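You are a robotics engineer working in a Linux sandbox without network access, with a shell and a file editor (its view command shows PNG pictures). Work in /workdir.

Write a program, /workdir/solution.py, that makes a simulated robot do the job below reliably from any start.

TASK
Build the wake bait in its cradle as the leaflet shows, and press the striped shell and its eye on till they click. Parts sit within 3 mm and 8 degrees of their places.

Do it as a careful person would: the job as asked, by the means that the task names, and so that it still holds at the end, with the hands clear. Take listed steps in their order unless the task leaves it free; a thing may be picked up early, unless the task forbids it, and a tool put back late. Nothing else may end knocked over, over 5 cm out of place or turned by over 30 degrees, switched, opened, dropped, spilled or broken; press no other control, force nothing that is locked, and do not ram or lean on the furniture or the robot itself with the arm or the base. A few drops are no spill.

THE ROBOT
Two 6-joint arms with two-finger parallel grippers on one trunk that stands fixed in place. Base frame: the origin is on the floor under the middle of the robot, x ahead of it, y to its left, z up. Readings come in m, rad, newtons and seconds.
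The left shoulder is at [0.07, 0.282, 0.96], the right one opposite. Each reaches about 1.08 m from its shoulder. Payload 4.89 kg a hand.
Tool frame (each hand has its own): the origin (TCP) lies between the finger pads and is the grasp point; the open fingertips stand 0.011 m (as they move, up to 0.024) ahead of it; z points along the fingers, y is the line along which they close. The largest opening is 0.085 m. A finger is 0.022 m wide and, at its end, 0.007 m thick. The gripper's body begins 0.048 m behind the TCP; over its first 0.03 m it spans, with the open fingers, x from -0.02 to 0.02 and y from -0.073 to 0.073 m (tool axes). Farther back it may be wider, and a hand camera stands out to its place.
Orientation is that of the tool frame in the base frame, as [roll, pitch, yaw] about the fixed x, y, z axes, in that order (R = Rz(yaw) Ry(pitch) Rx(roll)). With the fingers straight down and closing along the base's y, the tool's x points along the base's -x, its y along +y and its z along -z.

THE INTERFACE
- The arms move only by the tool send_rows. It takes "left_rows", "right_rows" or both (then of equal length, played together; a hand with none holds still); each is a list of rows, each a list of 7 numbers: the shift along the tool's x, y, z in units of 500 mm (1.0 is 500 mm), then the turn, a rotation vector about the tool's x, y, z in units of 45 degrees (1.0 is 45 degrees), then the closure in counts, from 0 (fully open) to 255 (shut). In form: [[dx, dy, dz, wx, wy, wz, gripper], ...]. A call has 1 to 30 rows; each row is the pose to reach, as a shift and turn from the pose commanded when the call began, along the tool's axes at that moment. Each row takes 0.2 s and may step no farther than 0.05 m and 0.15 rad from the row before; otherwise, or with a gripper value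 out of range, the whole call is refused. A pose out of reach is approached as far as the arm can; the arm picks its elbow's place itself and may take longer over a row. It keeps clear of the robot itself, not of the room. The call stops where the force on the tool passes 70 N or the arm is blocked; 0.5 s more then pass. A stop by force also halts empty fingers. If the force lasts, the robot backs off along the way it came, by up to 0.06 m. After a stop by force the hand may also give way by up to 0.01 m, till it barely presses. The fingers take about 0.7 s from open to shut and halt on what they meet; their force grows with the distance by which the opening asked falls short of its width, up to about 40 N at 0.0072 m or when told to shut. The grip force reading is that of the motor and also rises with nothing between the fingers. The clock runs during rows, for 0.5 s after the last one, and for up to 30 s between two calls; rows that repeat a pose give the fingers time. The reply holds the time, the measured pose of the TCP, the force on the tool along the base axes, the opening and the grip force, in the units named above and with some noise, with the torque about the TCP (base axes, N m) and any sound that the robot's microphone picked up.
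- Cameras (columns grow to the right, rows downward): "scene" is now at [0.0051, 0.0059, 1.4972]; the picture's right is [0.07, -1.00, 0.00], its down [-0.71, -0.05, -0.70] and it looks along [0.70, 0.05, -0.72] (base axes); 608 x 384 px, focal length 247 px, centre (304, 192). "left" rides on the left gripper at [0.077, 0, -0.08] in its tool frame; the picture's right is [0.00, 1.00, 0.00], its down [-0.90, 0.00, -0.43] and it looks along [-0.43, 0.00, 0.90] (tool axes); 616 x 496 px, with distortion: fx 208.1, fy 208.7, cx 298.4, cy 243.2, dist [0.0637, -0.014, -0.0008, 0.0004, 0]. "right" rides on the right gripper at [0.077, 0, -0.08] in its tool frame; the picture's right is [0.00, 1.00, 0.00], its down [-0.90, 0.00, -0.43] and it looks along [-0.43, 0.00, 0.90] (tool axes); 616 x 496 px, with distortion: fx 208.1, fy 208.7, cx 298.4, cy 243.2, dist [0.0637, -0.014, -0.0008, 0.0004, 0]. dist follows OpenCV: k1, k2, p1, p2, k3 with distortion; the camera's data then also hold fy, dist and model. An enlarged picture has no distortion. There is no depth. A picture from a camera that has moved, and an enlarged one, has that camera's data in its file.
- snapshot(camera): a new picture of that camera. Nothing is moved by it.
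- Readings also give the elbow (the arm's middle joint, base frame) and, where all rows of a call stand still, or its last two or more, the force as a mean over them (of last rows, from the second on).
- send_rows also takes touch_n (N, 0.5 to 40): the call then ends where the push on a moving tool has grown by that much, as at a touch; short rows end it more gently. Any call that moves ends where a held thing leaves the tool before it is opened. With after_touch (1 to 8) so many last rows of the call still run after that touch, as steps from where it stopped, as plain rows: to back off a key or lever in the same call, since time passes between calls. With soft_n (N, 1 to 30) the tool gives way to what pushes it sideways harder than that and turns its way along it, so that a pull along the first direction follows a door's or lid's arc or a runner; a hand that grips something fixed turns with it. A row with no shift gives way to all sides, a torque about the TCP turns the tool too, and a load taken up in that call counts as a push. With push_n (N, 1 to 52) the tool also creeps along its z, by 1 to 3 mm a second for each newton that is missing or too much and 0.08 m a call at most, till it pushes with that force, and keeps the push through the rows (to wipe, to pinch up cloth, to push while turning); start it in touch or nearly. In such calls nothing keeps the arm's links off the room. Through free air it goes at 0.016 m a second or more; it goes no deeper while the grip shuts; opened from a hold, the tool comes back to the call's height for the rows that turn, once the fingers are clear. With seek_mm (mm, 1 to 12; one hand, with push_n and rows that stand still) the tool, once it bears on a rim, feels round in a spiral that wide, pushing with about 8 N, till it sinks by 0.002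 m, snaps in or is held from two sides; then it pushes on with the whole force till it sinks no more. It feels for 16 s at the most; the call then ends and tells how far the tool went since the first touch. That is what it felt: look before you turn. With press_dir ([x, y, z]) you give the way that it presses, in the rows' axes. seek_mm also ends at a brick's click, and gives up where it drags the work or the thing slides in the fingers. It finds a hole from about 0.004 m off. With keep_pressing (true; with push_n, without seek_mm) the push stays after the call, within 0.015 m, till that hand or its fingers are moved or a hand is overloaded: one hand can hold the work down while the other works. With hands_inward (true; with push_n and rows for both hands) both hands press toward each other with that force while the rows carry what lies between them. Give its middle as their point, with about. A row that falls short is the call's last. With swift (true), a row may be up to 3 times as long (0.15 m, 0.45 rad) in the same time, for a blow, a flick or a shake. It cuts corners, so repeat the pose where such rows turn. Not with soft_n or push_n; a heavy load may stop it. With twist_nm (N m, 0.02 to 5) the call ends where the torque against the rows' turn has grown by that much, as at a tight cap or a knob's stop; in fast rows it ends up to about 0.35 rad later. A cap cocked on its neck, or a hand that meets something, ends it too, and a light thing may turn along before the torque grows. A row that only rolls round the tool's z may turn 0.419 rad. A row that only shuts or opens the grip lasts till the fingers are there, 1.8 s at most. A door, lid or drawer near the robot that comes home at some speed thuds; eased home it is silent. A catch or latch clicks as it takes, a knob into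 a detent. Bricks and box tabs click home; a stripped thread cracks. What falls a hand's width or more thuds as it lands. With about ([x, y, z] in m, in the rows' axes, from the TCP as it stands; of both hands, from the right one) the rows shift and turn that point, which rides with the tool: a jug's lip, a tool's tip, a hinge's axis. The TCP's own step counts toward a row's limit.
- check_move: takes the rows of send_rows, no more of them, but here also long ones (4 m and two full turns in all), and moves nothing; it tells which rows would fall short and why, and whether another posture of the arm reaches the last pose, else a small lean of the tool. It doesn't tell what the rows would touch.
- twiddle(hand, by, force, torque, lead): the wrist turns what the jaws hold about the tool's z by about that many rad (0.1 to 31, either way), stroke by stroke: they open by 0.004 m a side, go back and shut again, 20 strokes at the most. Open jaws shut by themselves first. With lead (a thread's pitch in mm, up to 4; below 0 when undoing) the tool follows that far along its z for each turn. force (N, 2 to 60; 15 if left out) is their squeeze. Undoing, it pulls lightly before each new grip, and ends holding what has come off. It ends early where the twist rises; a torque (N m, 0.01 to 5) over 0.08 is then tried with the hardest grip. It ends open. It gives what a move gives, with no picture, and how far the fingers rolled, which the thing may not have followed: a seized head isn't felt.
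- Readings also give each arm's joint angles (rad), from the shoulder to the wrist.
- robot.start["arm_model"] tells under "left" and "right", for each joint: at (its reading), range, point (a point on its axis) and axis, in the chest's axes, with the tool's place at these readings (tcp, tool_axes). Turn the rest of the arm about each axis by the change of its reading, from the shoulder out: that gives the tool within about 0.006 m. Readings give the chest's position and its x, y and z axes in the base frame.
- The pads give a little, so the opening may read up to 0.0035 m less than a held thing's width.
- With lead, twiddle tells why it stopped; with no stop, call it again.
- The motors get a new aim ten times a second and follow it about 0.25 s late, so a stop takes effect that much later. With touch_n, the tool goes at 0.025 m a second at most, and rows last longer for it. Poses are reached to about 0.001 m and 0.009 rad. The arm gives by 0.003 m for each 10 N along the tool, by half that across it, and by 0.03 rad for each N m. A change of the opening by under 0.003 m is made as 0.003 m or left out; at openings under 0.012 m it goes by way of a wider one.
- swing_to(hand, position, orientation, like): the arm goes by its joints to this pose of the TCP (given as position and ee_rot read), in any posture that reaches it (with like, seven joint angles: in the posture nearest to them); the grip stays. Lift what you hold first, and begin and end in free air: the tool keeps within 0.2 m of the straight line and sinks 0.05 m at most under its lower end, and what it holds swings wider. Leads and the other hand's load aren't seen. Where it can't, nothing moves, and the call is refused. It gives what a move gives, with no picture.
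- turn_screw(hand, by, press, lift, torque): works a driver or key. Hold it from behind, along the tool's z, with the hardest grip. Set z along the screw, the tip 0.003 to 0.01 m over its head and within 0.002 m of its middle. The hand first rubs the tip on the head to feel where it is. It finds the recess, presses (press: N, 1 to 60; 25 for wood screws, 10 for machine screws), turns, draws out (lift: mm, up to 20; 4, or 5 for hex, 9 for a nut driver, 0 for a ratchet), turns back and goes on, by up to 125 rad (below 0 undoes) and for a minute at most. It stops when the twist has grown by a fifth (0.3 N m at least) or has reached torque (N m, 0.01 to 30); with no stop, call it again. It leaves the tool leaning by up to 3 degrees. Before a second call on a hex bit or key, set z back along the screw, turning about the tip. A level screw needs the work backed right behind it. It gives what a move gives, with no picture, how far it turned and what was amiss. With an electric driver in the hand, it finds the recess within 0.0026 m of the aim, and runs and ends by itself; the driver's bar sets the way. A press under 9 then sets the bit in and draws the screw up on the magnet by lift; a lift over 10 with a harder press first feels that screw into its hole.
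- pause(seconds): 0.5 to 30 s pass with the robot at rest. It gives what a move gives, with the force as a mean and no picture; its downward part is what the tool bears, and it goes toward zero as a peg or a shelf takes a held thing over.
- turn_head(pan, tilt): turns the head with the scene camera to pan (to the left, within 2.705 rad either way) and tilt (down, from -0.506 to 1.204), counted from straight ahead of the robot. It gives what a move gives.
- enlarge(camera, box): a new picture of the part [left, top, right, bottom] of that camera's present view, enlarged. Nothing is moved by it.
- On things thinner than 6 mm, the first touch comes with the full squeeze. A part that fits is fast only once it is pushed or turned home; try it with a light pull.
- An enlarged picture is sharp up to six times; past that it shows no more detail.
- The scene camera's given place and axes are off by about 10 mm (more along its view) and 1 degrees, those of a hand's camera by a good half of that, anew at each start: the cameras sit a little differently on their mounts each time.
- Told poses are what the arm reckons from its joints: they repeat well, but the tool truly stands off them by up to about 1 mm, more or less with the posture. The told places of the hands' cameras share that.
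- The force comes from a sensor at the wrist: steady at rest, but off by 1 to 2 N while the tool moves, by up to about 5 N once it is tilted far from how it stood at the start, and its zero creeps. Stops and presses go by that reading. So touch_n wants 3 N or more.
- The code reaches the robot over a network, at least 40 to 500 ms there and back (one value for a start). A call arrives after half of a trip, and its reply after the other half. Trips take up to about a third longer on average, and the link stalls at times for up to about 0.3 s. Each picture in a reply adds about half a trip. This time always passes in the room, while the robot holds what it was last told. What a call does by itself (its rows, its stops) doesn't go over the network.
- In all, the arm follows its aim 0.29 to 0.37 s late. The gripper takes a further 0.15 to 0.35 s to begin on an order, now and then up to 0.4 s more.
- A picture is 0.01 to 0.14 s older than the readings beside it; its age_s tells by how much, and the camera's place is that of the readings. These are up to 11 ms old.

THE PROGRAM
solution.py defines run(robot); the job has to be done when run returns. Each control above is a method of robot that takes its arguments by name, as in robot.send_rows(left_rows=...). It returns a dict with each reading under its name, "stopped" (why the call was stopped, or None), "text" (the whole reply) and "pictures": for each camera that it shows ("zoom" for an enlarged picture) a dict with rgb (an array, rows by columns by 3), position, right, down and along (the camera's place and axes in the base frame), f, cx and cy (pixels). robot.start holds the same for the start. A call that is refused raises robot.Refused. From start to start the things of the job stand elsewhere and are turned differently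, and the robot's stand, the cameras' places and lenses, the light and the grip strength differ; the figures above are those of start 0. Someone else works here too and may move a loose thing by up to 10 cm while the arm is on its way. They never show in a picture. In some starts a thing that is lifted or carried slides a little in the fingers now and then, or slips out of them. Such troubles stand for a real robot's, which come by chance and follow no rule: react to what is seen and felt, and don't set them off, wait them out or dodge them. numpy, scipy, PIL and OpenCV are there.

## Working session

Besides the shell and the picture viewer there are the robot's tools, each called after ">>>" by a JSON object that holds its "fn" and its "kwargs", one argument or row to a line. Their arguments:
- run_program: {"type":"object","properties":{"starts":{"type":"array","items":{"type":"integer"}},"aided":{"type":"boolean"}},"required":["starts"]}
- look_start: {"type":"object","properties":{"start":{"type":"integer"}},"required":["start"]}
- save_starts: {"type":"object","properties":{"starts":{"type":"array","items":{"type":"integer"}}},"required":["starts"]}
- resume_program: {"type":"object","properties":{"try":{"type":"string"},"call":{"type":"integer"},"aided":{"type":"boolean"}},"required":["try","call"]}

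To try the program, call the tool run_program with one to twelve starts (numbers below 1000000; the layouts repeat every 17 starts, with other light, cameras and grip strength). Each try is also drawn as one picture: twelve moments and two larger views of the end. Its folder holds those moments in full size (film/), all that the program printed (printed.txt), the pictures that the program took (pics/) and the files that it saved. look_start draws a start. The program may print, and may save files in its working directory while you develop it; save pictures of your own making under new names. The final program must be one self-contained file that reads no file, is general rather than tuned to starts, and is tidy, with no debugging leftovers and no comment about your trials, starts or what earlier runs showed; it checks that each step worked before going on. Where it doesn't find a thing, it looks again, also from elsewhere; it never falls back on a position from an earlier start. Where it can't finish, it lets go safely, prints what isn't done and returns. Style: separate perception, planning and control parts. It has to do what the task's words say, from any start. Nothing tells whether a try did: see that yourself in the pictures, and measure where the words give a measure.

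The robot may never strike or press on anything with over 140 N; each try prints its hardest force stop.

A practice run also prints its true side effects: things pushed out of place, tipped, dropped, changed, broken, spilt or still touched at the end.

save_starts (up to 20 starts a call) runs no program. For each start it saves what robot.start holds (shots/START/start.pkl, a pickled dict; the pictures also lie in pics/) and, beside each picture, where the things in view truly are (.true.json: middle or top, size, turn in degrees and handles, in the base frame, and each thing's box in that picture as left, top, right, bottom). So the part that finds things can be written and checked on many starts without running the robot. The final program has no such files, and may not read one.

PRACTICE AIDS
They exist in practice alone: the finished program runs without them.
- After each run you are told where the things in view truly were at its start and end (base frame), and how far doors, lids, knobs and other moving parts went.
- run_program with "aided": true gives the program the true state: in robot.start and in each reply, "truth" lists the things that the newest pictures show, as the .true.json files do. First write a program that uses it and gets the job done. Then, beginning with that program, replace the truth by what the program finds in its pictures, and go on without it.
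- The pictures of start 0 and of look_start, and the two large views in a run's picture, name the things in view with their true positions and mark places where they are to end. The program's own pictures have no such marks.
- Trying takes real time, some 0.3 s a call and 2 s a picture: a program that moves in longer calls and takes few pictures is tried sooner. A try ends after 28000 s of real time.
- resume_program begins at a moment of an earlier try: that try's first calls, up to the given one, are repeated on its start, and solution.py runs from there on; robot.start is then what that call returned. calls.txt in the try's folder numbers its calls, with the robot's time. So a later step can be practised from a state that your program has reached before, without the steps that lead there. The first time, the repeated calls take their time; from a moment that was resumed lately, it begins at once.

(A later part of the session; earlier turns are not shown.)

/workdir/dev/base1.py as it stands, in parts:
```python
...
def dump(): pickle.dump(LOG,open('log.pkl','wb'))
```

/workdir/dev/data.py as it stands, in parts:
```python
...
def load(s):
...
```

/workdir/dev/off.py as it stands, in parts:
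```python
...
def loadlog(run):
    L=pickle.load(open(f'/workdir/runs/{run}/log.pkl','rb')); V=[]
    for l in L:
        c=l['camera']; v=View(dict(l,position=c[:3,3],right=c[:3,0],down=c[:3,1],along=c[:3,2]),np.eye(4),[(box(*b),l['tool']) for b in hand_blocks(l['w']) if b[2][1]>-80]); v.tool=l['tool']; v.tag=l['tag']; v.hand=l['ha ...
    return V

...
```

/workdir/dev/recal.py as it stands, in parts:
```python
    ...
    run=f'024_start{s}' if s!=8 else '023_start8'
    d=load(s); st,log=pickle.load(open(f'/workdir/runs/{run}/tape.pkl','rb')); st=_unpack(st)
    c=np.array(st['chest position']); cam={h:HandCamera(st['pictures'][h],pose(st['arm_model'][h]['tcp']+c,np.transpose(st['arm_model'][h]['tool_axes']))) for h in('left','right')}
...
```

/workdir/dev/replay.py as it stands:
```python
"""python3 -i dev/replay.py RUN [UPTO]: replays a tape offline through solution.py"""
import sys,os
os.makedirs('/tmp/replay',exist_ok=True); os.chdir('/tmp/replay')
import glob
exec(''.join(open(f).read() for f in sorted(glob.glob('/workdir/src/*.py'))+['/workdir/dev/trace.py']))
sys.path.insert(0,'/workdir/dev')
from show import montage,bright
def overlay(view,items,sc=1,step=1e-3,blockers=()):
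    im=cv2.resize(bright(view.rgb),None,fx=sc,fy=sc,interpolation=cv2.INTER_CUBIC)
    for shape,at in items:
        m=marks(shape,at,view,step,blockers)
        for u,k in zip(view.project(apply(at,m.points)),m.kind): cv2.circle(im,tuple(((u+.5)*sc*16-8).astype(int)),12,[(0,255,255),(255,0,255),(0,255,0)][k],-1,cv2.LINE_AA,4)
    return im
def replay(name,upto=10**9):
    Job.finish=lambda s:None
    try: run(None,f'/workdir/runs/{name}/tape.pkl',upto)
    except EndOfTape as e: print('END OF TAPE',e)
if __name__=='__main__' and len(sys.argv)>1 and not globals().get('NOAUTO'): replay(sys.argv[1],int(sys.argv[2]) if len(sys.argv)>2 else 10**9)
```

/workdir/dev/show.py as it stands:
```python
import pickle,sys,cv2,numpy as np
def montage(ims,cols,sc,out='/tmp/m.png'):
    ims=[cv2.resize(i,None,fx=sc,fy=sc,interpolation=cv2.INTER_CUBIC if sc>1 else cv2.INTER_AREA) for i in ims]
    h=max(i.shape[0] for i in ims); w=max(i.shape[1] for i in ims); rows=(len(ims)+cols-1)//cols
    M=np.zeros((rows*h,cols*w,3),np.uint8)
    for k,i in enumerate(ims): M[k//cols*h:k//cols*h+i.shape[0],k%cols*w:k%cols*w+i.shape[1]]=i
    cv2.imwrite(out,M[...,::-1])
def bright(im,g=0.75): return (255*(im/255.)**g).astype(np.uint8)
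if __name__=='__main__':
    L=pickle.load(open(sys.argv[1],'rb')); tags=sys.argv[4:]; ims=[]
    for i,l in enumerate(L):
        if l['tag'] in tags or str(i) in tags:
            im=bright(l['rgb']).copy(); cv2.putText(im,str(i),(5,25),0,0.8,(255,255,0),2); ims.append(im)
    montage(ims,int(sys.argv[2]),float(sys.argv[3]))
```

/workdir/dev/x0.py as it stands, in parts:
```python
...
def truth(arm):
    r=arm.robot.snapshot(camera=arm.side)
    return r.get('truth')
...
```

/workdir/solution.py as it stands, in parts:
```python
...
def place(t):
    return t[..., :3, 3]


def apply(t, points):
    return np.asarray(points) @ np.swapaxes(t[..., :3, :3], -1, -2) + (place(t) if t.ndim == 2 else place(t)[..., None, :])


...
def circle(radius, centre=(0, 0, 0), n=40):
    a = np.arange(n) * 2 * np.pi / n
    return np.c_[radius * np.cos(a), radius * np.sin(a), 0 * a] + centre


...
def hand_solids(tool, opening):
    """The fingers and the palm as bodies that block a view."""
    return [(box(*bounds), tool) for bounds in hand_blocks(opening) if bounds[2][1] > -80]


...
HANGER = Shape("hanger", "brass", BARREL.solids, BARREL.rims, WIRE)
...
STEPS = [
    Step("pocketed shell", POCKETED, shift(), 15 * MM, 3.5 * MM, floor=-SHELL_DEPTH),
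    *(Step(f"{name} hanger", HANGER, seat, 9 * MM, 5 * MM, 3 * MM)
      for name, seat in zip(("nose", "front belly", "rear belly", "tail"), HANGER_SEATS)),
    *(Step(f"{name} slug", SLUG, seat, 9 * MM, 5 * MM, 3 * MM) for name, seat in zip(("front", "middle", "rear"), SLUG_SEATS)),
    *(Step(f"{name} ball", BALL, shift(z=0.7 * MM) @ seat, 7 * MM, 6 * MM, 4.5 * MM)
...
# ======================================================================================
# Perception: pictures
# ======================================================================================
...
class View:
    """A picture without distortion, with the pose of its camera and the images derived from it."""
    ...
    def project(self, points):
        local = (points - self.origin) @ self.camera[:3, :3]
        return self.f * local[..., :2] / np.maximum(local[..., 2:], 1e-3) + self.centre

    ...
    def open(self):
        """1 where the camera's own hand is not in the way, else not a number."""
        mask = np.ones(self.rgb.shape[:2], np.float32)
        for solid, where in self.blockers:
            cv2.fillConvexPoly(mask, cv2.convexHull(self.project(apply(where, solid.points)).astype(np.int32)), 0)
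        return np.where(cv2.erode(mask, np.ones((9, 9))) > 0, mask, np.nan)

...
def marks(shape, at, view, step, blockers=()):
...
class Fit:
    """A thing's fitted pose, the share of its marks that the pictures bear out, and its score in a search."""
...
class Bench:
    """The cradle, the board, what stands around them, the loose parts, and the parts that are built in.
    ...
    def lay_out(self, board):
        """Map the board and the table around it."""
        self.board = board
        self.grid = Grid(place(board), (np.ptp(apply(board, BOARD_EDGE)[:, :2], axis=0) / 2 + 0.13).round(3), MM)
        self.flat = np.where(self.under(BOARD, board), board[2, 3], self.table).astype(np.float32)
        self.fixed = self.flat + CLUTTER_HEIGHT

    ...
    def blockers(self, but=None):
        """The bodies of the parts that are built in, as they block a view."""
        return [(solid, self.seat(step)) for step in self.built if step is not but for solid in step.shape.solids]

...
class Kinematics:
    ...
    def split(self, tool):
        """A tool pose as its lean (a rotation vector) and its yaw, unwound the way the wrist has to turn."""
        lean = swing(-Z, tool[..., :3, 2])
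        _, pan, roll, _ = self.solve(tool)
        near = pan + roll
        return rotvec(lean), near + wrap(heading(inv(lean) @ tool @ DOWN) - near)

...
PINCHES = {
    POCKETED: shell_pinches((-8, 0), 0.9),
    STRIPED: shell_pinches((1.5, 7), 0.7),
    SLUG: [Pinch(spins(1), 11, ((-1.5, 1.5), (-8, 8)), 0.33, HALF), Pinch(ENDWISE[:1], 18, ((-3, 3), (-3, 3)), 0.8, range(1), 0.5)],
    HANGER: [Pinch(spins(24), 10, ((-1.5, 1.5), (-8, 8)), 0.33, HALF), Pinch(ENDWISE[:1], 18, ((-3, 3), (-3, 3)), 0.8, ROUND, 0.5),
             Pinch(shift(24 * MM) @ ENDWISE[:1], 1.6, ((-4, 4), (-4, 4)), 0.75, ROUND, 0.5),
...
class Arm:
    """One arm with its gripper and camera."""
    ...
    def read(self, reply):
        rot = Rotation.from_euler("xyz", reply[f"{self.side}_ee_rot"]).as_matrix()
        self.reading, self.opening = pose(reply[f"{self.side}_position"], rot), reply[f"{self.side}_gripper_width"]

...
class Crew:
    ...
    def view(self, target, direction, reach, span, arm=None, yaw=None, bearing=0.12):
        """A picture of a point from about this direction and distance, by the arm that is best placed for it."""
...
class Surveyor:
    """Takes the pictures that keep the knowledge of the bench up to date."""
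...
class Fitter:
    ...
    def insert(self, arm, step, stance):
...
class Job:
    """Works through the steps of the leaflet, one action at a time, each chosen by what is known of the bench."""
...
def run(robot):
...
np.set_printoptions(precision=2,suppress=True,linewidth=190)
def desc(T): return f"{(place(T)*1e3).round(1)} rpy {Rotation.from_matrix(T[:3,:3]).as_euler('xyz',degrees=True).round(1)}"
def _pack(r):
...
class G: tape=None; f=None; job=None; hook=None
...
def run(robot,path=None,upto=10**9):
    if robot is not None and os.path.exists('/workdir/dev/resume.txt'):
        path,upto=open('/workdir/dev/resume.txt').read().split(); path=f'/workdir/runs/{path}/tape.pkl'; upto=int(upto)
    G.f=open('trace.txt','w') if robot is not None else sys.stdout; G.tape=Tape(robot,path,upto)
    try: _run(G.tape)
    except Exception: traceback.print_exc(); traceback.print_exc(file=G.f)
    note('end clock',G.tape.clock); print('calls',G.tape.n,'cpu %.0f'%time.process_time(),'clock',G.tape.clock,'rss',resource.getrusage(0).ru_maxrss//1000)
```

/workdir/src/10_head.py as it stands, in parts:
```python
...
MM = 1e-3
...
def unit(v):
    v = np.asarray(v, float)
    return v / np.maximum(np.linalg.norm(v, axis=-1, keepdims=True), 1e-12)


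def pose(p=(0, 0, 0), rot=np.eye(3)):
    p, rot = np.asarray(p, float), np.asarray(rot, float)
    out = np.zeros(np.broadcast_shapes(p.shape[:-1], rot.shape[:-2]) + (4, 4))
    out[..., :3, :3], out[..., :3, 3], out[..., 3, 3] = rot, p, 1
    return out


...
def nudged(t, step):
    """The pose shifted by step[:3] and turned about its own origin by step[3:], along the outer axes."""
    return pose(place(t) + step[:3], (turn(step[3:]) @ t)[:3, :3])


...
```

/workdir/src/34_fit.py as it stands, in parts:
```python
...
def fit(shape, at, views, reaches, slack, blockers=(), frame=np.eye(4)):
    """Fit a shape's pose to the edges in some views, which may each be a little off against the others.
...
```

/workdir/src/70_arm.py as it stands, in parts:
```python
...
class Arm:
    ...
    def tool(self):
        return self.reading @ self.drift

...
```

View /tmp/m.png

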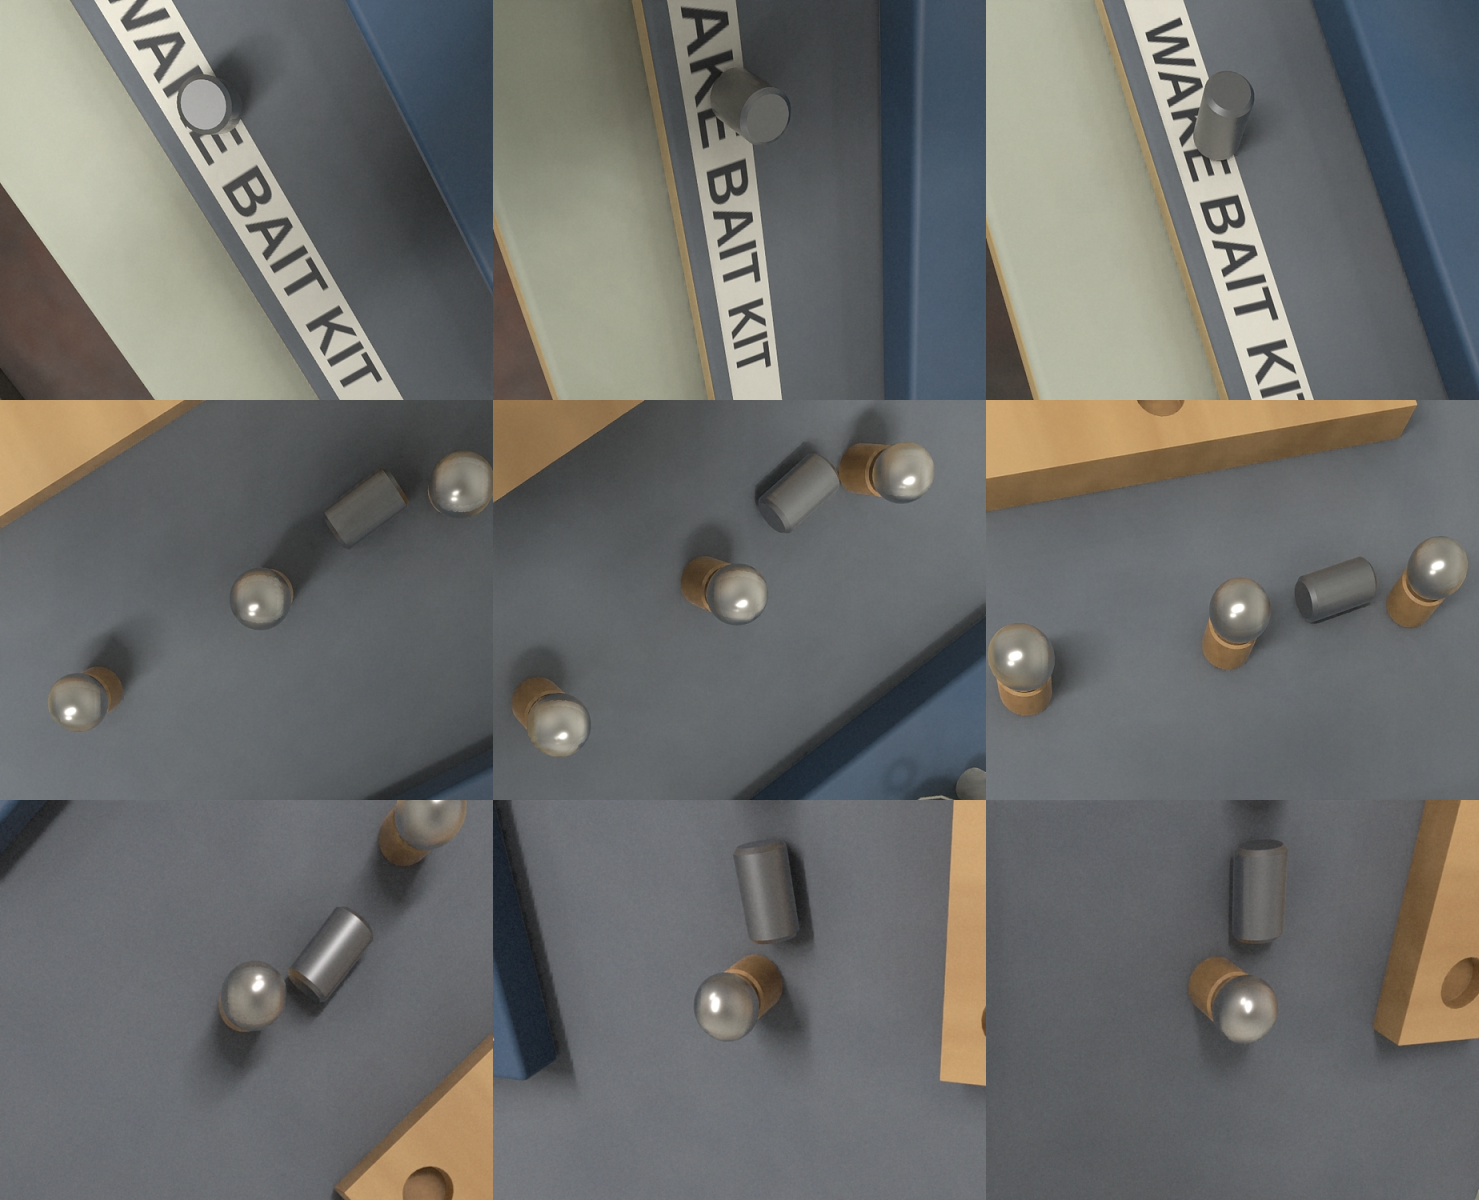

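```bash
cd /workdir; cat > dev/harvest.py <<'E'
"""python3 dev/harvest.py RUN : replays RUN with its own solution.py and saves sweeps and close-ups to /tmp/h/"""
import sys,os,pickle,copy
run_=sys.argv[1]; upto=int(sys.argv[2]) if len(sys.argv)>2 else 10**9
os.makedirs('/tmp/replay',exist_ok=True); os.chdir('/tmp/replay'); os.makedirs('/workdir/dev/h',exist_ok=True)
exec(open(f'/workdir/runs/{run_}/solution.py').read())
def pv(v): return dict(rgb=cv2.imencode('.png',v.rgb)[1],f=v.f,centre=v.centre,camera=v.camera,colour=v.lens.board_colour.copy(),tool=v.blockers[0][1],blockers=[s.points for s,_ in v.blockers])
def pb(b): return dict(cradle=b.cradle,lure=b.lure,board=b.board,fixed=b.fixed.astype(np.float32),built=[s.name for s in b.built],clicked=[s.name for s in b.clicked],loose=[(p.shape.name,p.pose,p.support) for p in b.loose])
TR={}
_look=Arm.look
def look(self,*a):
    v=_look(self,*a); v.truth=G.tape.truth; return v
Arm.look=look
def tr(views):
    out=[]
    for v in views:
        for t in v.truth:
            if all(t['name']!=o['name'] or np.linalg.norm(np.subtract(t['centre'],o['centre']))>0.004 for o in out): out.append(t)
    return out
_mb=Surveyor.map_bench
def mb(self,views):
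    pickle.dump(dict(views=[pv(v) for v in views],bench=pb(self.bench),truth=tr(views)),open(f'/workdir/dev/h/sweep_{run_}_{G.tape.n:04d}.pkl','wb'))
    return _mb(self,views)
Surveyor.map_bench=mb
_id=Surveyor.identify
def idf(self,kind,views,spot):
    b=pb(self.bench); b.pop('fixed')
    pickle.dump(dict(views=[pv(v) for v in views],bench=b,truth=tr(views),kind=kind[0].name,spot=spot),open(f'/workdir/dev/h/close_{run_}_{G.tape.n:04d}.pkl','wb'))
    return _id(self,kind,views,spot)
Surveyor.identify=idf
Job.finish=lambda s:None
try: run(None,f'/workdir/runs/{run_}/tape.pkl',upto)
except EndOfTape as e: print('END OF TAPE',e)
E
(python3 dev/harvest.py 027_start4 1130 > /tmp/h4.txt 2>&1 &) ; python3 dev/harvest.py 027_start10 150 | tail -1; python3 dev/harvest.py 027_start2 170 | tail -1; python3 dev/harvest.py 026_start1 300 | tail -1; cat dev/data.py dev/benches.py; ls dev/h | wc -l; df -h /workdir
```

```text
END OF TAPE upto
END OF TAPE upto
exec(open('/workdir/dev/off.py').read())
class Lens:
    def __init__(s,c,b): s.correction,s.board_colour=c,b
def load(s):
    import os
    run=f'024_start{s}' if s!=8 else '023_start8'
    d=pickle.load(open(f'/workdir/runs/{run}/out.pkl','rb')); L=[Lens(*l) for l in d['lens']]
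    R=pickle.load(open('/workdir/dev/recal.pkl','rb'))[s]; d['cradle']=R[0]
    for l,c in zip(L,R[1]): l.correction=c
    def mk(l):
        c=l['told']; v=View(dict(l,position=c[:3,3],right=c[:3,0],down=c[:3,1],along=c[:3,2]),L[l['lens']],[(box(*b),l['tool']) for b in hand_blocks(FULL_OPENING) if b[2][1]>-80]); v.tool=l['tool']; v.side=l['lens']; return v
    d['V']=[mk(l) for l in d['survey']]; d['C']=[(t,[mk(l) for l in ls]) for t,ls in d['close']]; d['L']=L
    return d
STARTS=[0,2,3,5,6,7,8,10,11,13,16]
exec(open('/workdir/dev/data.py').read())
NAME={HANGER:'hanger',SLUG:'slug',BALL:'ball',EYE:'eye',LIP:'lip'}; SH={v:k for k,v in NAME.items()}
HOMES=[pose([0.42,s*0.45,1.08])@DOWN for s in(1,-1)]
def tbench(s):
    """bench from truth, with the stands drawn as they are"""
    T=truths(s); g=lambda n:[t for t in T if n in t['name']]
    c=g('cradle')[0]; b=Bench(shift(*c['centre'][:2],0.7645)@turn(Z,np.radians(c['yaw'])))
    bl=min(t['centre'] for t in g('rattle')); o=np.array([bl[0]+0.125,bl[1]-0.18]); b.lay_out(shift(*o,0.7485))
    b.fixed=b.flat.copy()
    def put(x,y,hx,hy,h): m=b.grid.footprint(corners((x-hx,x+hx),(y-hy,y+hy),(0,))+[*o,0]); b.fixed[m]=b.flat[m]+h
    put(-0.076,0.24,0.066,0.016,0.015); put(-0.066,-0.245,0.029,0.009,0.015); put(0.012,-0.245,0.009,0.009,0.015)
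    for x,y in((-0.126,-0.166),(-0.076,-0.166),(-0.026,-0.166),(-0.126,-0.229)): put(x,y,0.012,0.012,0.015)
    put(-0.03,0.44,0.17,0.124,0.085); put(0,-0.447,0.13,0.125,0.085); put(0.3,0.1,0.09,0.25,0.32)
    for t in T:
        n=t['name']; c=np.array(t['centre']); yaw=np.radians(t.get('yaw') or 0); R=turn(Z,yaw); tilt=np.radians(t.get('tilt') or 0)
        if 'pocketed' in n: b.add(Fit(POCKETED,shift(*c[:2],0.7665)@R,1))
        if 'striped' in n: b.add(Fit(STRIPED,shift(*c[:2],0.7485)@R,1))
        if 'rattle' in n: b.add(Fit(BALL,pose(c),1))
        if 'lip' in n: b.add(Fit(LIP,pose(c)@R,1))
        if 'eye' in n: b.add(Fit(EYE,pose(c-[0,0,.0005])@R@turn(X,tilt),1))
        if 'slug' in n: b.add(Fit(SLUG,pose(c)@R@turn(X,tilt),1))
        if 'hanger' in n: b.add(Fit(HANGER,pose(c)@R@(turn(X,tilt) if tilt>1 else turn(Y,-tilt))@shift(-0.012),1))
    import os
    if os.path.exists(f'/workdir/dev/close{s}.pkl'):
        for n,P in pickle.load(open(f'/workdir/dev/close{s}.pkl','rb')):
            k=[p for p in b.loose if p.shape is SH[n] and distance(p.pose,P)<0.02]
            if k: k[0].pose=P
    for p in b.loose:
        if p.shape in(SLUG,HANGER,EYE):
            h=lowest(p.shape,p.pose)-b.floor_under(p)
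            if h<0.004: p.pose=shift(z=-h)@p.pose
    return b
def say(r):
    if r is None or r.pick is None: return 'NONE'
    L=lambda st:'lean %d/%d o%d'%(np.degrees(np.arcsin(st.tool[2,0])),np.degrees(np.arcsin(st.tool[2,1])),st.opening*1e3)
    h=place(inv(r.pick.tool)@r.pick.part)*1e3; 
    t='LR'[r.hand]+' '+L(r.pick)+' u%.0f v%.0f'%(h[0],tip_reach(r.pick.width)*1e3-h[2])
    if r.put: t+=' put '+L(r.put)
    elif r.handover: t+=' HANDOVER %d w%.0f'%(np.degrees(angle_between(r.handover[0].tool[:3,2],r.handover[1].tool[:3,2])),r.pick.width*1e3)
    else: t+=' LIFT'
    return t
def dbench(s):
    c,bo,fx,L=pickle.load(open(f'/workdir/dev/bench{s}.pkl','rb')); b=Bench(c); b.lay_out(bo); b.fixed=fx; S={x.name:x for x in PINCHES}
    b.loose=[Fit(S[n],P,1) for n,P in L]; return b
def hmap(b):
    h=b.heights()-b.table; im=cv2.applyColorMap((np.sqrt(h.clip(0,.12)/.12)*255).astype(np.uint8),cv2.COLORMAP_TURBO)[...,::-1]
    return np.ascontiguousarray(im.transpose(1,0,2)[::-1,::-1])
47
Filesystem      Size  Used Avail Use% Mounted on
/dev/vda        252G  4.5G   77G   6% /Traceback (most recent call last):
  File "/workdir/dev/harvest.py", line 19, in <module>
    _mb=Surveyor.map_bench
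        ^^^^^^^^^^^^^^^^^^
AttributeError: type object 'Surveyor' has no attribute 'map_bench'
```

```bash
cd /workdir; grep -v "large\|jaws" runs/027_start10/trace.txt | cut -c1-170 | awk 'NR<32 || /striped|eye|lip/ || f {print} /BUILT striped/{f=1}' | head -150
```

```text
[   4     1] calibrate
[  36     5]    calibrated 12 [735.7  74.4 764.8] rpy [  0.    0.  -89.6] 0.47
[  36     5] find_board
[  38     5] take_stock
[  70    32]    hints e0.57 h0.54 b0.52 h0.51 h0.50 h0.49 b0.48 l0.44 b0.44 s0.44 s0.43 s0.39 s0.30 b0.29 b0.29 b0.28 s0.28 b0.27 s0.25 b0.25 s0.23 s0.21 b0.20 b0.19 b0.1
[  76    33]    close [ 666. -123.  755.] eye 0.56/0.94=0.530 [ 666.7 -123.4  755.1] rpy [179.9   0.1   1.8] TRUE e1.6 t180
[  82    34]    close [954. 116. 757.] hanger 0.54/0.90=0.491 [953.9 115.2 758.6] rpy [ -0.1  -0.1 104.6] TRUE e1.3 t0
[  88    35]    close [720. 254. 767.] ball 0.58/0.85=0.494 [720.8 254.2 767.1] rpy [-2.3 -2.6 -2.3] TRUE e0.9 t0
[  95    36]    close [ 858. -159.  758.] hanger 0.55/0.93=0.510 [ 858.  -159.9  758.2] rpy [  0.   -0.1 -88.6] TRUE e1.0 t0
[ 101    37]    close [830.  14. 758.] hanger 0.55/0.91=0.503 [829.9  13.1 758. ] rpy [  0.   -0.  -89.5] TRUE e0.9 t0
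[ 107    38]    close [630. -87. 757.] hanger 0.52/0.88=0.457 [631.9 -86.9 758.2] rpy [  0.3   0.3 134.7] TRUE e1.5 t0
[ 114    39]    close [770. 255. 769.] ball 0.57/0.61=0.348 [770.3 254.5 767.3] rpy [-0.7 -5.9  0.8] TRUE e0.9 t0
[ 120    41]    close [ 728. -171.  767.] lip 0.42/0.49=0.207 [ 729.5 -170.3  772.5] rpy [ -0.   -0.1 -89.6] TRUE e4.6 t0
[ 126    42]    close [671. 254. 766.] ball 0.57/0.86=0.487 [670.5 254.3 767.3] rpy [-1.1 -2.6 -0.4] TRUE e0.9 t0
[ 133    43]    close [900. 323. 756.] slug 0.45/0.72=0.324 [900.5 321.4 758.5] rpy [-0.4 -0.1 -0.8] TRUE e0.9 t0
[ 139    44]    close [817. 304. 757.] slug 0.46/0.74=0.344 [817.3 304.3 758.3] rpy [-0.1 -0.   0.6] TRUE e1.0 t0
[ 145    45]    close [667. 215. 757.] slug 0.46/0.78=0.361 [666.4 215.7 758.5] rpy [ 0.2 -0.1 -2. ] TRUE e0.9 t0
[ 145    45]    missing [] rss 378
[ 145    45]    plan from_bench pocketed shell@[891. 205. 767.] (0.14 route[L pick(lean 0/0 yaw -87 w53 o64) put(lean 0/0 yaw -89 w53 o57)])
[ 145    45] pick left pocketed shell@[891. 205. 767.] (lean 0/0 yaw -87 w53 o64)
[ 148    45]    fit approach pocketed shell 0.93 moved [0.39 0.01 0.06] 
[ 153    45]    in hand pocketed shell 0.93 [-7.7  0.1 11.3] rpy [ 179.4   -0.2 -179.9] change [0.08 0.06 0.23] [0.6 0.2 0.1] TRUE e9.3 t1
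[ 153    46]    plan from_hand 0 route[L put(lean 0/0 yaw -89 w53 o57)]
[ 153    46] insert left <pocketed shell> (lean 0/0 yaw -89 w53 o57)
[ 155    46]    in hand pocketed shell 0.95 [-7.8  0.1 11.4] rpy [ 179.3   -0.2 -179.9] change [-0.06  0.04  0.04] [ 0.2  0.  -0. ] TRUE e8.9 t0
[ 156    46]    fit refit_base cradle 1.00 moved [1.4 1.  0. ] rpy [-0.   0.  -0.1] 
[ 159    46]    lower touch True F [0.8, -0.8, 1.7] part-seat [-0.03 -0.57  0.49]
[ 162    46]    fit sits pocketed shell 0.94 moved [-0.1 -0.9  1.1] rpy [ 1. -0.  0.] 
[ 162    46] BUILT pocketed shell
[ 162    47]    plan from_bench hanger@[954. 115. 759.] (1.12 route[L pick(lean -10/0 yaw -45 w10 o21) put(lean -10/0 yaw -59 w10 o14)])
[ 162    47] pick left hanger@[954. 115. 759.] (lean -10/0 yaw -45 w10 o21)
[ 361    61]    plan from_bench lip@[ 729. -170.  773.] (0.20 route[L pick(lean 0/0 yaw 0 w3 o14) put(lean -2/0 yaw 0 w3 o7)])
[ 361    61] pick left lip@[ 729. -170.  773.] (lean 0/0 yaw 0 w3 o14)
[ 364    61]    fit approach lip 0.87 moved [-0.04  0.12 -0.03] TRUE e4.5 t0
[ 369    61]    in hand lip 0.94 [-10.8   0.1  27.2] rpy [-179.3   -1.2  -90. ] change [0.6  0.14 0.46] [-1.2 -0.7 -0. ] TRUE e3.7 t1
[ 369    61] insert left <diving lip> (lean -1/-1 yaw 0 w3 o7)
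[ 371    62]    in hand lip 0.96 [-10.6   0.1  27.4] rpy [-179.5   -1.2  -90.1] change [ 0.25 -0.01  0.18] [-0.1  0.3 -0. ] TRUE e3.4 t1
[ 382    62]    fit sits lip 0.91 moved [-0.1 -0.6 -0.1] rpy [-0.6  0.1  0.5] TRUE e1.6 t1
[ 382    62] BUILT diving lip
[ 389    63]    fit sits lip 0.89 moved [ 0.  -0.2 -0.7] rpy [-3.1  0.3  0.3] TRUE e1.5 t1
[ 389    63]    plan from_bench striped shell@[890. -35. 748.] (1.17 route[R pick(lean 0/0 yaw 88 w51 o62) put(lean 0/-2 yaw 90 w51 o55)])
[ 389    63] pick right striped shell@[890. -35. 748.] (lean 0/0 yaw 88 w51 o62)
[ 393    64]    fit approach striped shell 0.92 moved [-0.13  0.97  0.01] 
[ 398    64]    in hand striped shell 0.95 [-6.8  0.4 22.2] rpy [179.8   1.   -0.2] change [-0.27  0.35 -1.37] [-0.2  1.  -0.2] TRUE e8.6 t0
[ 398    64] insert right <striped shell> (lean -1/-2 yaw 90 w51 o55)
[ 400    64]    in hand striped shell 0.97 [-6.6  0.4 22.5] rpy [179.7   0.4  -0. ] change [0.28 0.09 0.32] [-0.2 -0.7  0.2] TRUE e8.7 t3
[ 426    65]    fit sits striped shell 0.92 moved [-0.2  0.1  0.3] rpy [ 0.2 -0.   0.3] 
[ 426    65] BUILT striped shell
[ 426    65] press <striped shell>
[ 431    65]    lower touch True F [-0.7, -0.3, 1.9] tip z 19.4
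[ 432    65]    push (10,) [0.2, -0.1, 8.8] z 19.2
[ 433    65]    push (16,) [-0.8, 0.6, 16.6] z 19.1
[ 434    65]    push (24,) [-1.9, 2.0, 23.9] z 18.3
[ 435    65]    heard snap
[ 435    65]    push (32,) [-3.7, 2.4, 31.9] z 17.8
[ 437    66]    plan from_bench eye@[ 667. -123.  755.] (4.17 route[L pick(lean 0/0 yaw 91 w5 o25) HANDOVER])
[ 437    66] pick left eye@[ 667. -123.  755.] (lean 0/0 yaw 91 w5 o25)
[ 440    66]    fit approach eye 0.99 moved [-0.73  0.65 -0.23] TRUE e1.5 t180
[ 445    67]    in hand eye 0.92 [ 0.2  0.1 27.2] rpy [ -0.3   0.  -90. ] change [0.07 0.11 0.05] [ 0.   0.3 -0. ] TRUE e1.0 t179
[ 445    67]    plan from_hand 0 route[L HANDOVER]
[ 445    67] hand_over left route[L HANDOVER]
[ 447    69]    in hand eye 0.79 [ 0.   0.1 27.1] rpy [  0.6  -0.  -90. ] change [-0.16 -0.05 -0.11] [-0.1 -0.9 -0. ] TRUE e2.0 t81
[ 452    69]    fit hand_over eye 0.94 moved [-0.2  1.3 -0.3] rpy [-0.1  0.  -0. ] TRUE e2.1 t81
[ 459    69]    in hand eye 0.70 [ 0.1  0.3 23.4] rpy [179.4  -2.  180. ] change [0.1  0.28 0.08] [ 0.6  2.  -0. ] TRUE e2.7 t81
[ 459    69]    plan from_hand 1 route[R put(lean 0/0 yaw 150 w14 o18)]
[ 459    69] insert right <eye> (lean 0/0 yaw 150 w14 o18)
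[ 465    70]    in hand eye 0.73 [-0.   0.3 23.3] rpy [179.1  -1.3 180. ] change [-0.1   0.04 -0.05] [ 0.4 -0.7 -0. ] TRUE e2.2 t2
[ 466    70]    fit refit_base striped shell 0.85 moved [ 0.1  0.9 -0.2] rpy [ 1.2 -0.   0.6] 
[ 467    70]    fit refit_base socket 0.66 moved [-0.1 -0.4  0. ] rpy [0. 0. 0.] 
[ 471    70]    lower touch True F [-1.1, -0.6, 0.8] part-seat [-0.41  0.45  5.69]
[ 473    70]    lower touch True F [-1.0, -0.7, 1.3] part-seat [0.7  1.35 1.87]
[ 477    70]    lower touch True F [1.4, -2.1, 0.9] part-seat [-0.29 -0.66  5.6 ]
[ 480    70]    lower touch True F [-0.4, -0.4, 0.9] part-seat [1.16 1.91 1.75]
[ 484    70]    lower touch True F [-1.0, -1.6, 1.8] part-seat [-1.68 -0.68  5.42]
[ 489    70]    lower touch True F [-1.0, -1.0, 0.8] part-seat [-1.03  1.05  5.31]
[ 491    70]    lower touch True F [-0.5, -1.3, 0.9] part-seat [ 0.08 -0.28  5.5 ]
[ 496    70]    lower touch True F [-0.9, -0.6, 0.5] part-seat [-0.86  0.13  5.51]
[ 499    70]    lower touch True F [-0.5, -0.5, 0.6] part-seat [0.66 0.34 5.5 ]
[ 504    70]    lower touch True F [-0.6, -0.6, 2.1] part-seat [0.97 2.66 1.73]
[ 507    70]    lower touch True F [-0.5, -0.8, 0.6] part-seat [-1.55 -1.29  5.72]
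[ 512    70]    lower touch True F [0.1, -2.1, 0.6] part-seat [-1.43  1.17  5.46]
[ 517    70]    lower touch True F [-0.3, -1.2, 1.6] part-seat [ 1.28 -0.27  5.31]
[ 518    70] !! insert Trouble the eye does not go in
[ 518    70]    plan from_hand 1 route[R put(lean 0/0 yaw 120 w14 o18)]
[ 518    70] insert right <eye> (lean 0/0 yaw 120 w14 o18)
[ 520    70]    in hand eye 0.73 [-0.   0.3 23.3] rpy [178.8  -1.5 180. ] change [-0.01 -0.03  0.02] [ 0.2  0.2 -0. ] TRUE e2.1 t2
[ 521    70]    fit refit_base striped shell 0.93 moved [ 0.2  0.5 -0.1] rpy [ 1.6 -0.   0.4] 
[ 522    70]    fit refit_base socket 0.74 moved [-0.3 -0.3  0. ] rpy [0. 0. 0.] 
[ 525    70]    lower touch True F [-0.5, -1.0, 1.7] part-seat [0.84 0.48 4.36]
[ 528    70]    lower touch True F [-0.9, -1.2, 2.3] part-seat [0.59 1.42 1.65]
[ 534    70]    lower touch True F [-0.1, -0.7, 1.7] part-seat [-0.9  -0.23  5.58]
[ 536    70]    lower touch True F [-0.9, -0.2, 1.5] part-seat [0.63 1.13 1.64]
[ 542    70]    lower touch True F [-0.3, -1.2, 0.7] part-seat [-1.18 -0.15  5.49]
[ 544    70]    lower touch True F [-0.1, -1.9, 2.3] part-seat [0.26 1.41 1.64]
[ 547    70]    lower touch True F [-1.1, -0.9, 1.4] part-seat [-0.    0.11  5.17]
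[ 552    71]    lower touch True F [-0.8, -1.2, 1.4] part-seat [0.05 0.92 1.74]
[ 558    71]    lower touch True F [0.1, -0.7, 1.0] part-seat [ 0.66 -1.06  5.4 ]
[ 561    71]    lower touch True F [-0.8, -0.8, 0.9] part-seat [1.88 1.84 5.13]
[ 565    71]    lower touch True F [-0.8, -0.8, 0.6] part-seat [-2.44 -0.65  5.5 ]
[ 570    71]    lower touch True F [-0.7, -2.3, 1.6] part-seat [-0.28  1.39  1.63]
[ 576    71]    lower touch True F [3.1, -2.7, 1.0] part-seat [ 0.32 -1.    3.01]
[ 578    71] !! insert Trouble the eye does not go in
[ 578    71]    plan from_hand 1 route[R put(lean 0/0 yaw 136 w14 o18)]
[ 578    71] insert right <eye> (lean 0/0 yaw 136 w14 o18)
[ 580    71]    in hand eye 0.76 [ 0.   0.3 23.4] rpy [178.7  -4.2 180. ] change [0.05 0.01 0.07] [ 0.2  2.7 -0. ] TRUE e2.3 t3
[ 581    71]    fit refit_base striped shell 0.95 moved [-1.8  0.3 -0.2] rpy [ 1.7 -0.1 -1.2] 
[ 582    71]    fit refit_base socket 0.70 moved [-0.2 -0.2  0. ] rpy [-0.  0.  0.] 
[ 588    71]    lower touch True F [-0.4, -1.5, 1.4] part-seat [0.23 0.45 1.45]
[ 592    71]    lower touch True F [-0.6, -1.0, 1.3] part-seat [0.14 1.03 1.34]
[ 595    71]    lower touch True F [-1.2, -1.4, 0.7] part-seat [0.03 0.3  4.09]
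[ 599    71]    lower touch True F [-0.3, 0.2, 0.8] part-seat [0.93 1.49 1.55]
[ 603    71]    lower touch True F [-0.5, -0.6, 1.4] part-seat [-1.03 -0.36  5.47]
[ 607    71]    lower touch True F [-0.4, -1.6, 0.9] part-seat [0.26 1.2  1.61]
[ 610    71]    lower touch True F [-0.8, -1.7, 0.1] part-seat [ 0.16 -0.11  4.97]
[ 613    71]    lower touch True F [-0.3, -1.7, 1.1] part-seat [-0.32  1.01  1.56]
[ 616    71]    lower touch True F [-0.1, -0.7, -0.3] part-seat [-0.12  0.59  4.17]
[ 620    71]    lower touch True F [-1.1, -0.1, 0.7] part-seat [1.17 2.08 4.61]
[ 625    72]    lower touch True F [-0.3, -0.5, -0.4] part-seat [-1.74 -0.9   5.24]
[ 627    72]    lower touch True F [0.3, -2.2, 1.2] part-seat [-0.61  1.59  1.24]
[ 631    72]    lower touch True F [-0.3, -0.8, 0.9] part-seat [ 1.61 -0.83  5.19]
[ 632    72] !! insert Trouble the eye does not go in
[ 632    72] set_down right
[ 634    72]    lower touch True F [-0.7, -0.9, 0.5] part-seat [ 94.41  99.65 -47.37]
[ 636    72] find_again eye@[842.  46. 757.]
[ 643    73]    fit confirm eye 1.00 moved [ 0.1 -2.6 -1.1] rpy [ 0.4 -3.1  5.8] TRUE e0.8 t0
[ 643    73]    plan from_bench eye@[844.  43. 756.] (0.54 route[L pick(lean 0/0 yaw -16 w14 o25) put(lean -1/0 yaw 0 w14 o18)])
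[ 643    73] pick left eye@[844.  43. 756.] (lean 0/0 yaw -16 w14 o25)
[ 648    73]    fit approach eye 1.00 moved [-0.05  0.25 -0.16] TRUE e0.8 t0
[ 653    74]    in hand eye 1.00 [-0.   0.1 23.6] rpy [-179.8   -0.3  135. ] change [0.1  0.06 0.12] [0.1 0.4 0. ] TRUE e0.5 t0
[ 653    74]    plan from_hand 0 route[L put(lean -2/0 yaw 0 w14 o18)]
[ 653    74] insert left <eye> (lean -2/0 yaw 0 w14 o18)
[ 655    74]    in hand eye 1.00 [-0.1  0.1 23.7] rpy [-179.9   -0.3  135. ] change [-0.04 -0.    0.03] [ 0.1 -0.1  0. ] TRUE e0.8 t2
[ 656    74]    fit refit_base striped shell 0.90 moved [-1.8  1.2 -0. ] rpy [ 0.8 -0.   0.4] 
[ 657    74]    fit refit_base socket 0.65 moved [ 0. -0.  0.] rpy [ 0. -0.  0.] 
[ 660    74]    lower touch False F [-0.3, -0.9, 5.0] part-seat [-0.2   0.62 -0.1 ]
[ 663    74]    fit sits eye 1.00 moved [0.6 0.  0.1] rpy [-0.9 -1.   0.4] TRUE e0.9 t2
[ 663    74] BUILT eye
[ 663    74] press <eye>
[ 667    75]    lower touch True F [-0.2, -0.2, 2.3] tip z 25.7
[ 668    75]    heard snap
[ 668    75]    push (10,) [1.6, 0.2, 7.5] z 23.9
[ 671    75] end clock 1189.2
```

```bash
cd /workdir; cat dev/fits.py dev/fl.py; tail -3 /tmp/h4.txt; ls dev/h | cut -d_ -f1-3 | sort | uniq -c
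```

```text
NOAUTO=1
exec(open('/workdir/dev/replay.py').read())
K=[]
def hook(who,shape,at,views,r,a,k): K.append((G.tape.n,who,shape,at,views,r,a,k))
G.hook=hook
import io,contextlib
with contextlib.redirect_stdout(io.StringIO()): replay(sys.argv[1])
def pk(v): return dict(rgb=v.rgb,f=v.f,centre=v.centre,camera=v.camera,colour=v.lens.board_colour,tool=v.blockers[0][1],blockers=[(s.points,T) for s,T in v.blockers])
SH={k:v for k,v in globals().items() if isinstance(v,Shape)}; NM={id(v):k for k,v in SH.items()}
pickle.dump([(n,who,NM[id(shape)],at,[pk(v) for v in views],r.pose,r.support,[(s.points,T) for s,T in (a[0] if a else [])]) for n,who,shape,at,views,r,a,k in K],open(f'/tmp/fits_{sys.argv[1]}.pkl','wb'))
print(len(K))
NOAUTO=1
exec(open('/workdir/dev/replay.py').read()); fit=_fit; in_hand=_in_hand
class Lens:
    correction=np.eye(4)
def loadfits(run):
    out=[]
    for n,who,sh,at,V,P,sup,B in pickle.load(open(f'/tmp/fits_{run}.pkl','rb')):
        views=[]
        for l in V:
            c=l['camera']; L=Lens(); L.board_colour=l['colour']
            v=View(dict(rgb=l['rgb'],f=l['f'],cx=l['centre'][0]+.5,cy=l['centre'][1]+.5,position=c[:3,3],right=c[:3,0],down=c[:3,1],along=c[:3,2]),L,[(Solid(p),T) for p,T in l['blockers']]); v.tool=l['tool']; views.append(v)
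        out.append(dict(n=n,who=who,shape=globals()[sh],at=at,views=views,pose=P,support=sup,blockers=[(Solid(p),T) for p,T in B]))
    return out
[ 421   151]    jaws 22.0 -> 21.6
[ 422   151]    fit approach slug 0.44 moved [-0.86 -0.64  0.07] false
[ 425   151]    jaws 5.4 -> 5.3
     12 close_027_start10
     12 close_027_start2
     21 close_027_start4
      1 sweep_027_start10
      1 sweep_027_start2
      3 sweep_027_start4
```

```bash
cd /workdir; pkill -f harvest.py; rm -rf dev/h; cat > dev/record.py <<'E'
# records perception inputs for offline work
def _pv(v): return dict(n=v.n,camera=v.camera,colour=v.lens.board_colour.copy(),tool=v.blockers[0][1],opening=v.opening)
def _pb(b,full=False): return dict(cradle=b.cradle,lure=b.lure,board=b.board,fixed=(b.fixed*1e3).astype(np.float16) if 0 else (b.fixed.astype(np.float32) if full else None),built=[s.name for s in b.built],clicked=[s.name for s in b.clicked],loose=[(p.shape.name,p.pose,p.support) for p in b.loose])
_SN={id(v):k for k,v in list(globals().items()) if isinstance(v,Shape)}
def _rec(what,views,**k):
    with open(globals().get('LOGPATH','log.pkl'),'ab') as f: pickle.dump(dict(what=what,n=G.tape.n,views=[_pv(v) for v in views],**k),f)
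_look=Arm.look
def _look2(self,*a):
    v=_look(self,*a); v.n=G.tape.n; v.opening=self.opening; return v
Arm.look=_look2
_mb=Surveyor.map_bench
def _mb2(self,views):
    b=_pb(self.bench); r=_mb(self,views); _rec('sweep',views,bench=b,after=_pb(self.bench,True)); return r
Surveyor.map_bench=_mb2
_id=Surveyor.identify
def _id2(self,kind,views,spot):
    _rec('close',views,bench=_pb(self.bench),kind=_SN[id(kind[0])],spot=spot); return _id(self,kind,views,spot)
Surveyor.identify=_id2
def _hook(who,shape,at,views,r,a,k):
    if who!='close': _rec(who,views,shape=_SN[id(shape)],at=at,pose=r.pose,support=r.support,bench=_pb(G.job.bench))
G.hook=_hook
E
cat > dev/harvest.py <<'E'
"""python3 dev/harvest.py RUN : replays RUN with its own solution.py and writes its log.pkl"""
import sys,os
run_=sys.argv[1]; upto=int(sys.argv[2]) if len(sys.argv)>2 else 10**9
os.makedirs('/tmp/replay',exist_ok=True); os.chdir('/tmp/replay')
exec(open(f'/workdir/runs/{run_}/solution.py').read()); exec(open('/workdir/dev/record.py').read())
LOGPATH=f'/workdir/runs/{run_}/log.pkl'; open(LOGPATH,'wb').close()
Job.finish=lambda s:None
try: run(None,f'/workdir/runs/{run_}/tape.pkl',upto)
except EndOfTape as e: print('END OF TAPE',e)
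E
cat > dev/lib.py <<'E'
"""offline library: current src + loaders of run logs"""
import sys,os,glob,pickle,time
exec(''.join(open(f).read() for f in sorted(glob.glob('/workdir/src/*.py'))))
sys.path.insert(0,'/workdir/dev')
from show import montage,bright
np.set_printoptions(precision=2,suppress=True,linewidth=190)
def desc(T): return f"{(place(T)*1e3).round(1)} rpy {Rotation.from_matrix(T[:3,:3]).as_euler('xyz',degrees=True).round(1)}"
def stream(path):
    with open(path,'rb') as f:
        while True:
            try: yield pickle.load(f)
            except (EOFError,pickle.UnpicklingError): return
@functools.lru_cache(maxsize=2)
def tape(run): return list(stream(f'/workdir/runs/{run}/tape.pkl'))
class Lens: correction=np.eye(4)
def mkview(run,l):
    r=tape(run)[l['n']][2]; p=r['pictures']['zoom']; c=l['camera']; L=Lens(); L.board_colour=l['colour']
    v=View(dict(p,rgb=cv2.imdecode(p['rgb'],cv2.IMREAD_COLOR),position=c[:3,3],right=c[:3,0],down=c[:3,1],along=c[:3,2]),L,hand_solids(l['tool'],l['opening']))
    v.tool=l['tool']; v.truth=r.get('truth',[]); v.n=l['n']; return v
BYNAME={s.name:s for s in PINCHES}; STEP={s.name:s for s in STEPS}
def mkbench(d):
    b=Bench(d['cradle']); b.lay_out(d['board']); b.lure=d['lure']; b.fixed=b.flat.copy() if d['fixed'] is None else d['fixed']
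    b.built=[STEP[n] for n in d['built']]; b.clicked=[STEP[n] for n in d['clicked']]; b.loose=[Fit(BYNAME[n],P,s) for n,P,s in d['loose']]; return b
def records(run,what=None,ns=None):
    for r in stream(f'/workdir/runs/{run}/log.pkl'):
        if (what is None or r['what'] in what) and (ns is None or r['n'] in ns):
            r['views']=[mkview(run,l) for l in r['views']]; r['run']=run; r['truth']=T=[]
            for v in r['views']:
                for t in v.truth:
                    if all(t['name']!=o['name'] or np.linalg.norm(np.subtract(t['centre'],o['centre']))>0.004 for o in T): T.append(t)
            for k in('shape','kind'):
                if k in r: r[k]=globals()[r[k]]
            yield r
def centre(shape,at): return apply(at,[0.012,0,0]) if shape is HANGER else place(at)
def terr(shape,at,truth):
    T=[(np.linalg.norm(centre(shape,at)-t['centre']),i) for i,t in enumerate(truth) if shape.name.split()[0] in t['name']]
    return (min(T)[0]*1e3,truth[min(T)[1]]) if T else (999,None)
def overlay(view,items,sc=1,step=1e-3,blockers=()):
    im=cv2.resize(bright(view.rgb),None,fx=sc,fy=sc,interpolation=cv2.INTER_CUBIC)
    for shape,at in items:
        m=marks(shape,at,view,step,blockers)
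        for u,k in zip(view.project(apply(at,m.points)),m.kind): cv2.circle(im,tuple(((u+.5)*sc*16-8).astype(int)),12,[(0,255,255),(255,0,255),(0,255,0)][k],-1,cv2.LINE_AA,4)
    return im
def logged(): return sorted(os.path.basename(os.path.dirname(p)) for p in glob.glob('/workdir/runs/*/log.pkl'))
E
(python3 dev/harvest.py 027_start4 1130 > /tmp/h4.txt 2>&1 &) ; python3 dev/harvest.py 027_start10 | tail -1; python3 dev/harvest.py 027_start2 | tail -1; tail -1 /tmp/h4.txt
```

```text
calls 670 cpu 94 clock 1185.0 rss 1315
calls 489 cpu 89 clock 921.8 rss 1480
[ 489   170]    large striped shell 0.95 [958.  -95.8 746.9] rpy [ -0.2  -0.  106.2]
```

```bash
cd /workdir; cat > /tmp/d.py <<'E'
exec(open('/workdir/dev/lib.py').read())
for run in logged():
  for r in records(run,['in_hand']):
    v=r['views'][0]; shape=r['shape']; at=r['pose']; tool=v.tool
    e,t=terr(shape,at,r['truth'])
    if e>15: continue
    ray=unit(place(at)-v.origin); pad=tool[:3,1]; across=unit(np.cross(pad,ray)); frame=pose(rot=np.c_[across,pad,np.cross(across,pad)])
    out=[]
    for d0 in(-3,0,3):
        f=fit(shape,nudged(at,np.r_[d0*MM*ray,0,0,0]),[v],(2.4,1.2,0.6,0.4,0.3,0.3),(2,2,5,3,5,3),frame=frame); out.append('%5.1f/%.2f'%((place(f.pose)-place(at))@ray*1e3,f.support))
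    print(run,r['n'],'%-14s'%shape.name,'%.2f'%r['support'],*out,'truth along ray %.1f'%((t['centre']-centre(shape,at))@ray*1e3))
E
python3 /tmp/d.py
```

```text
Traceback (most recent call last):
  File "/tmp/d.py", line 3, in <module>
    for r in records(run,['in_hand']):
             ~~~~~~~^^^^^^^^^^^^^^^^^
  File "<string>", line 26, in records
TypeError: list indices must be integers or slices, not str
```

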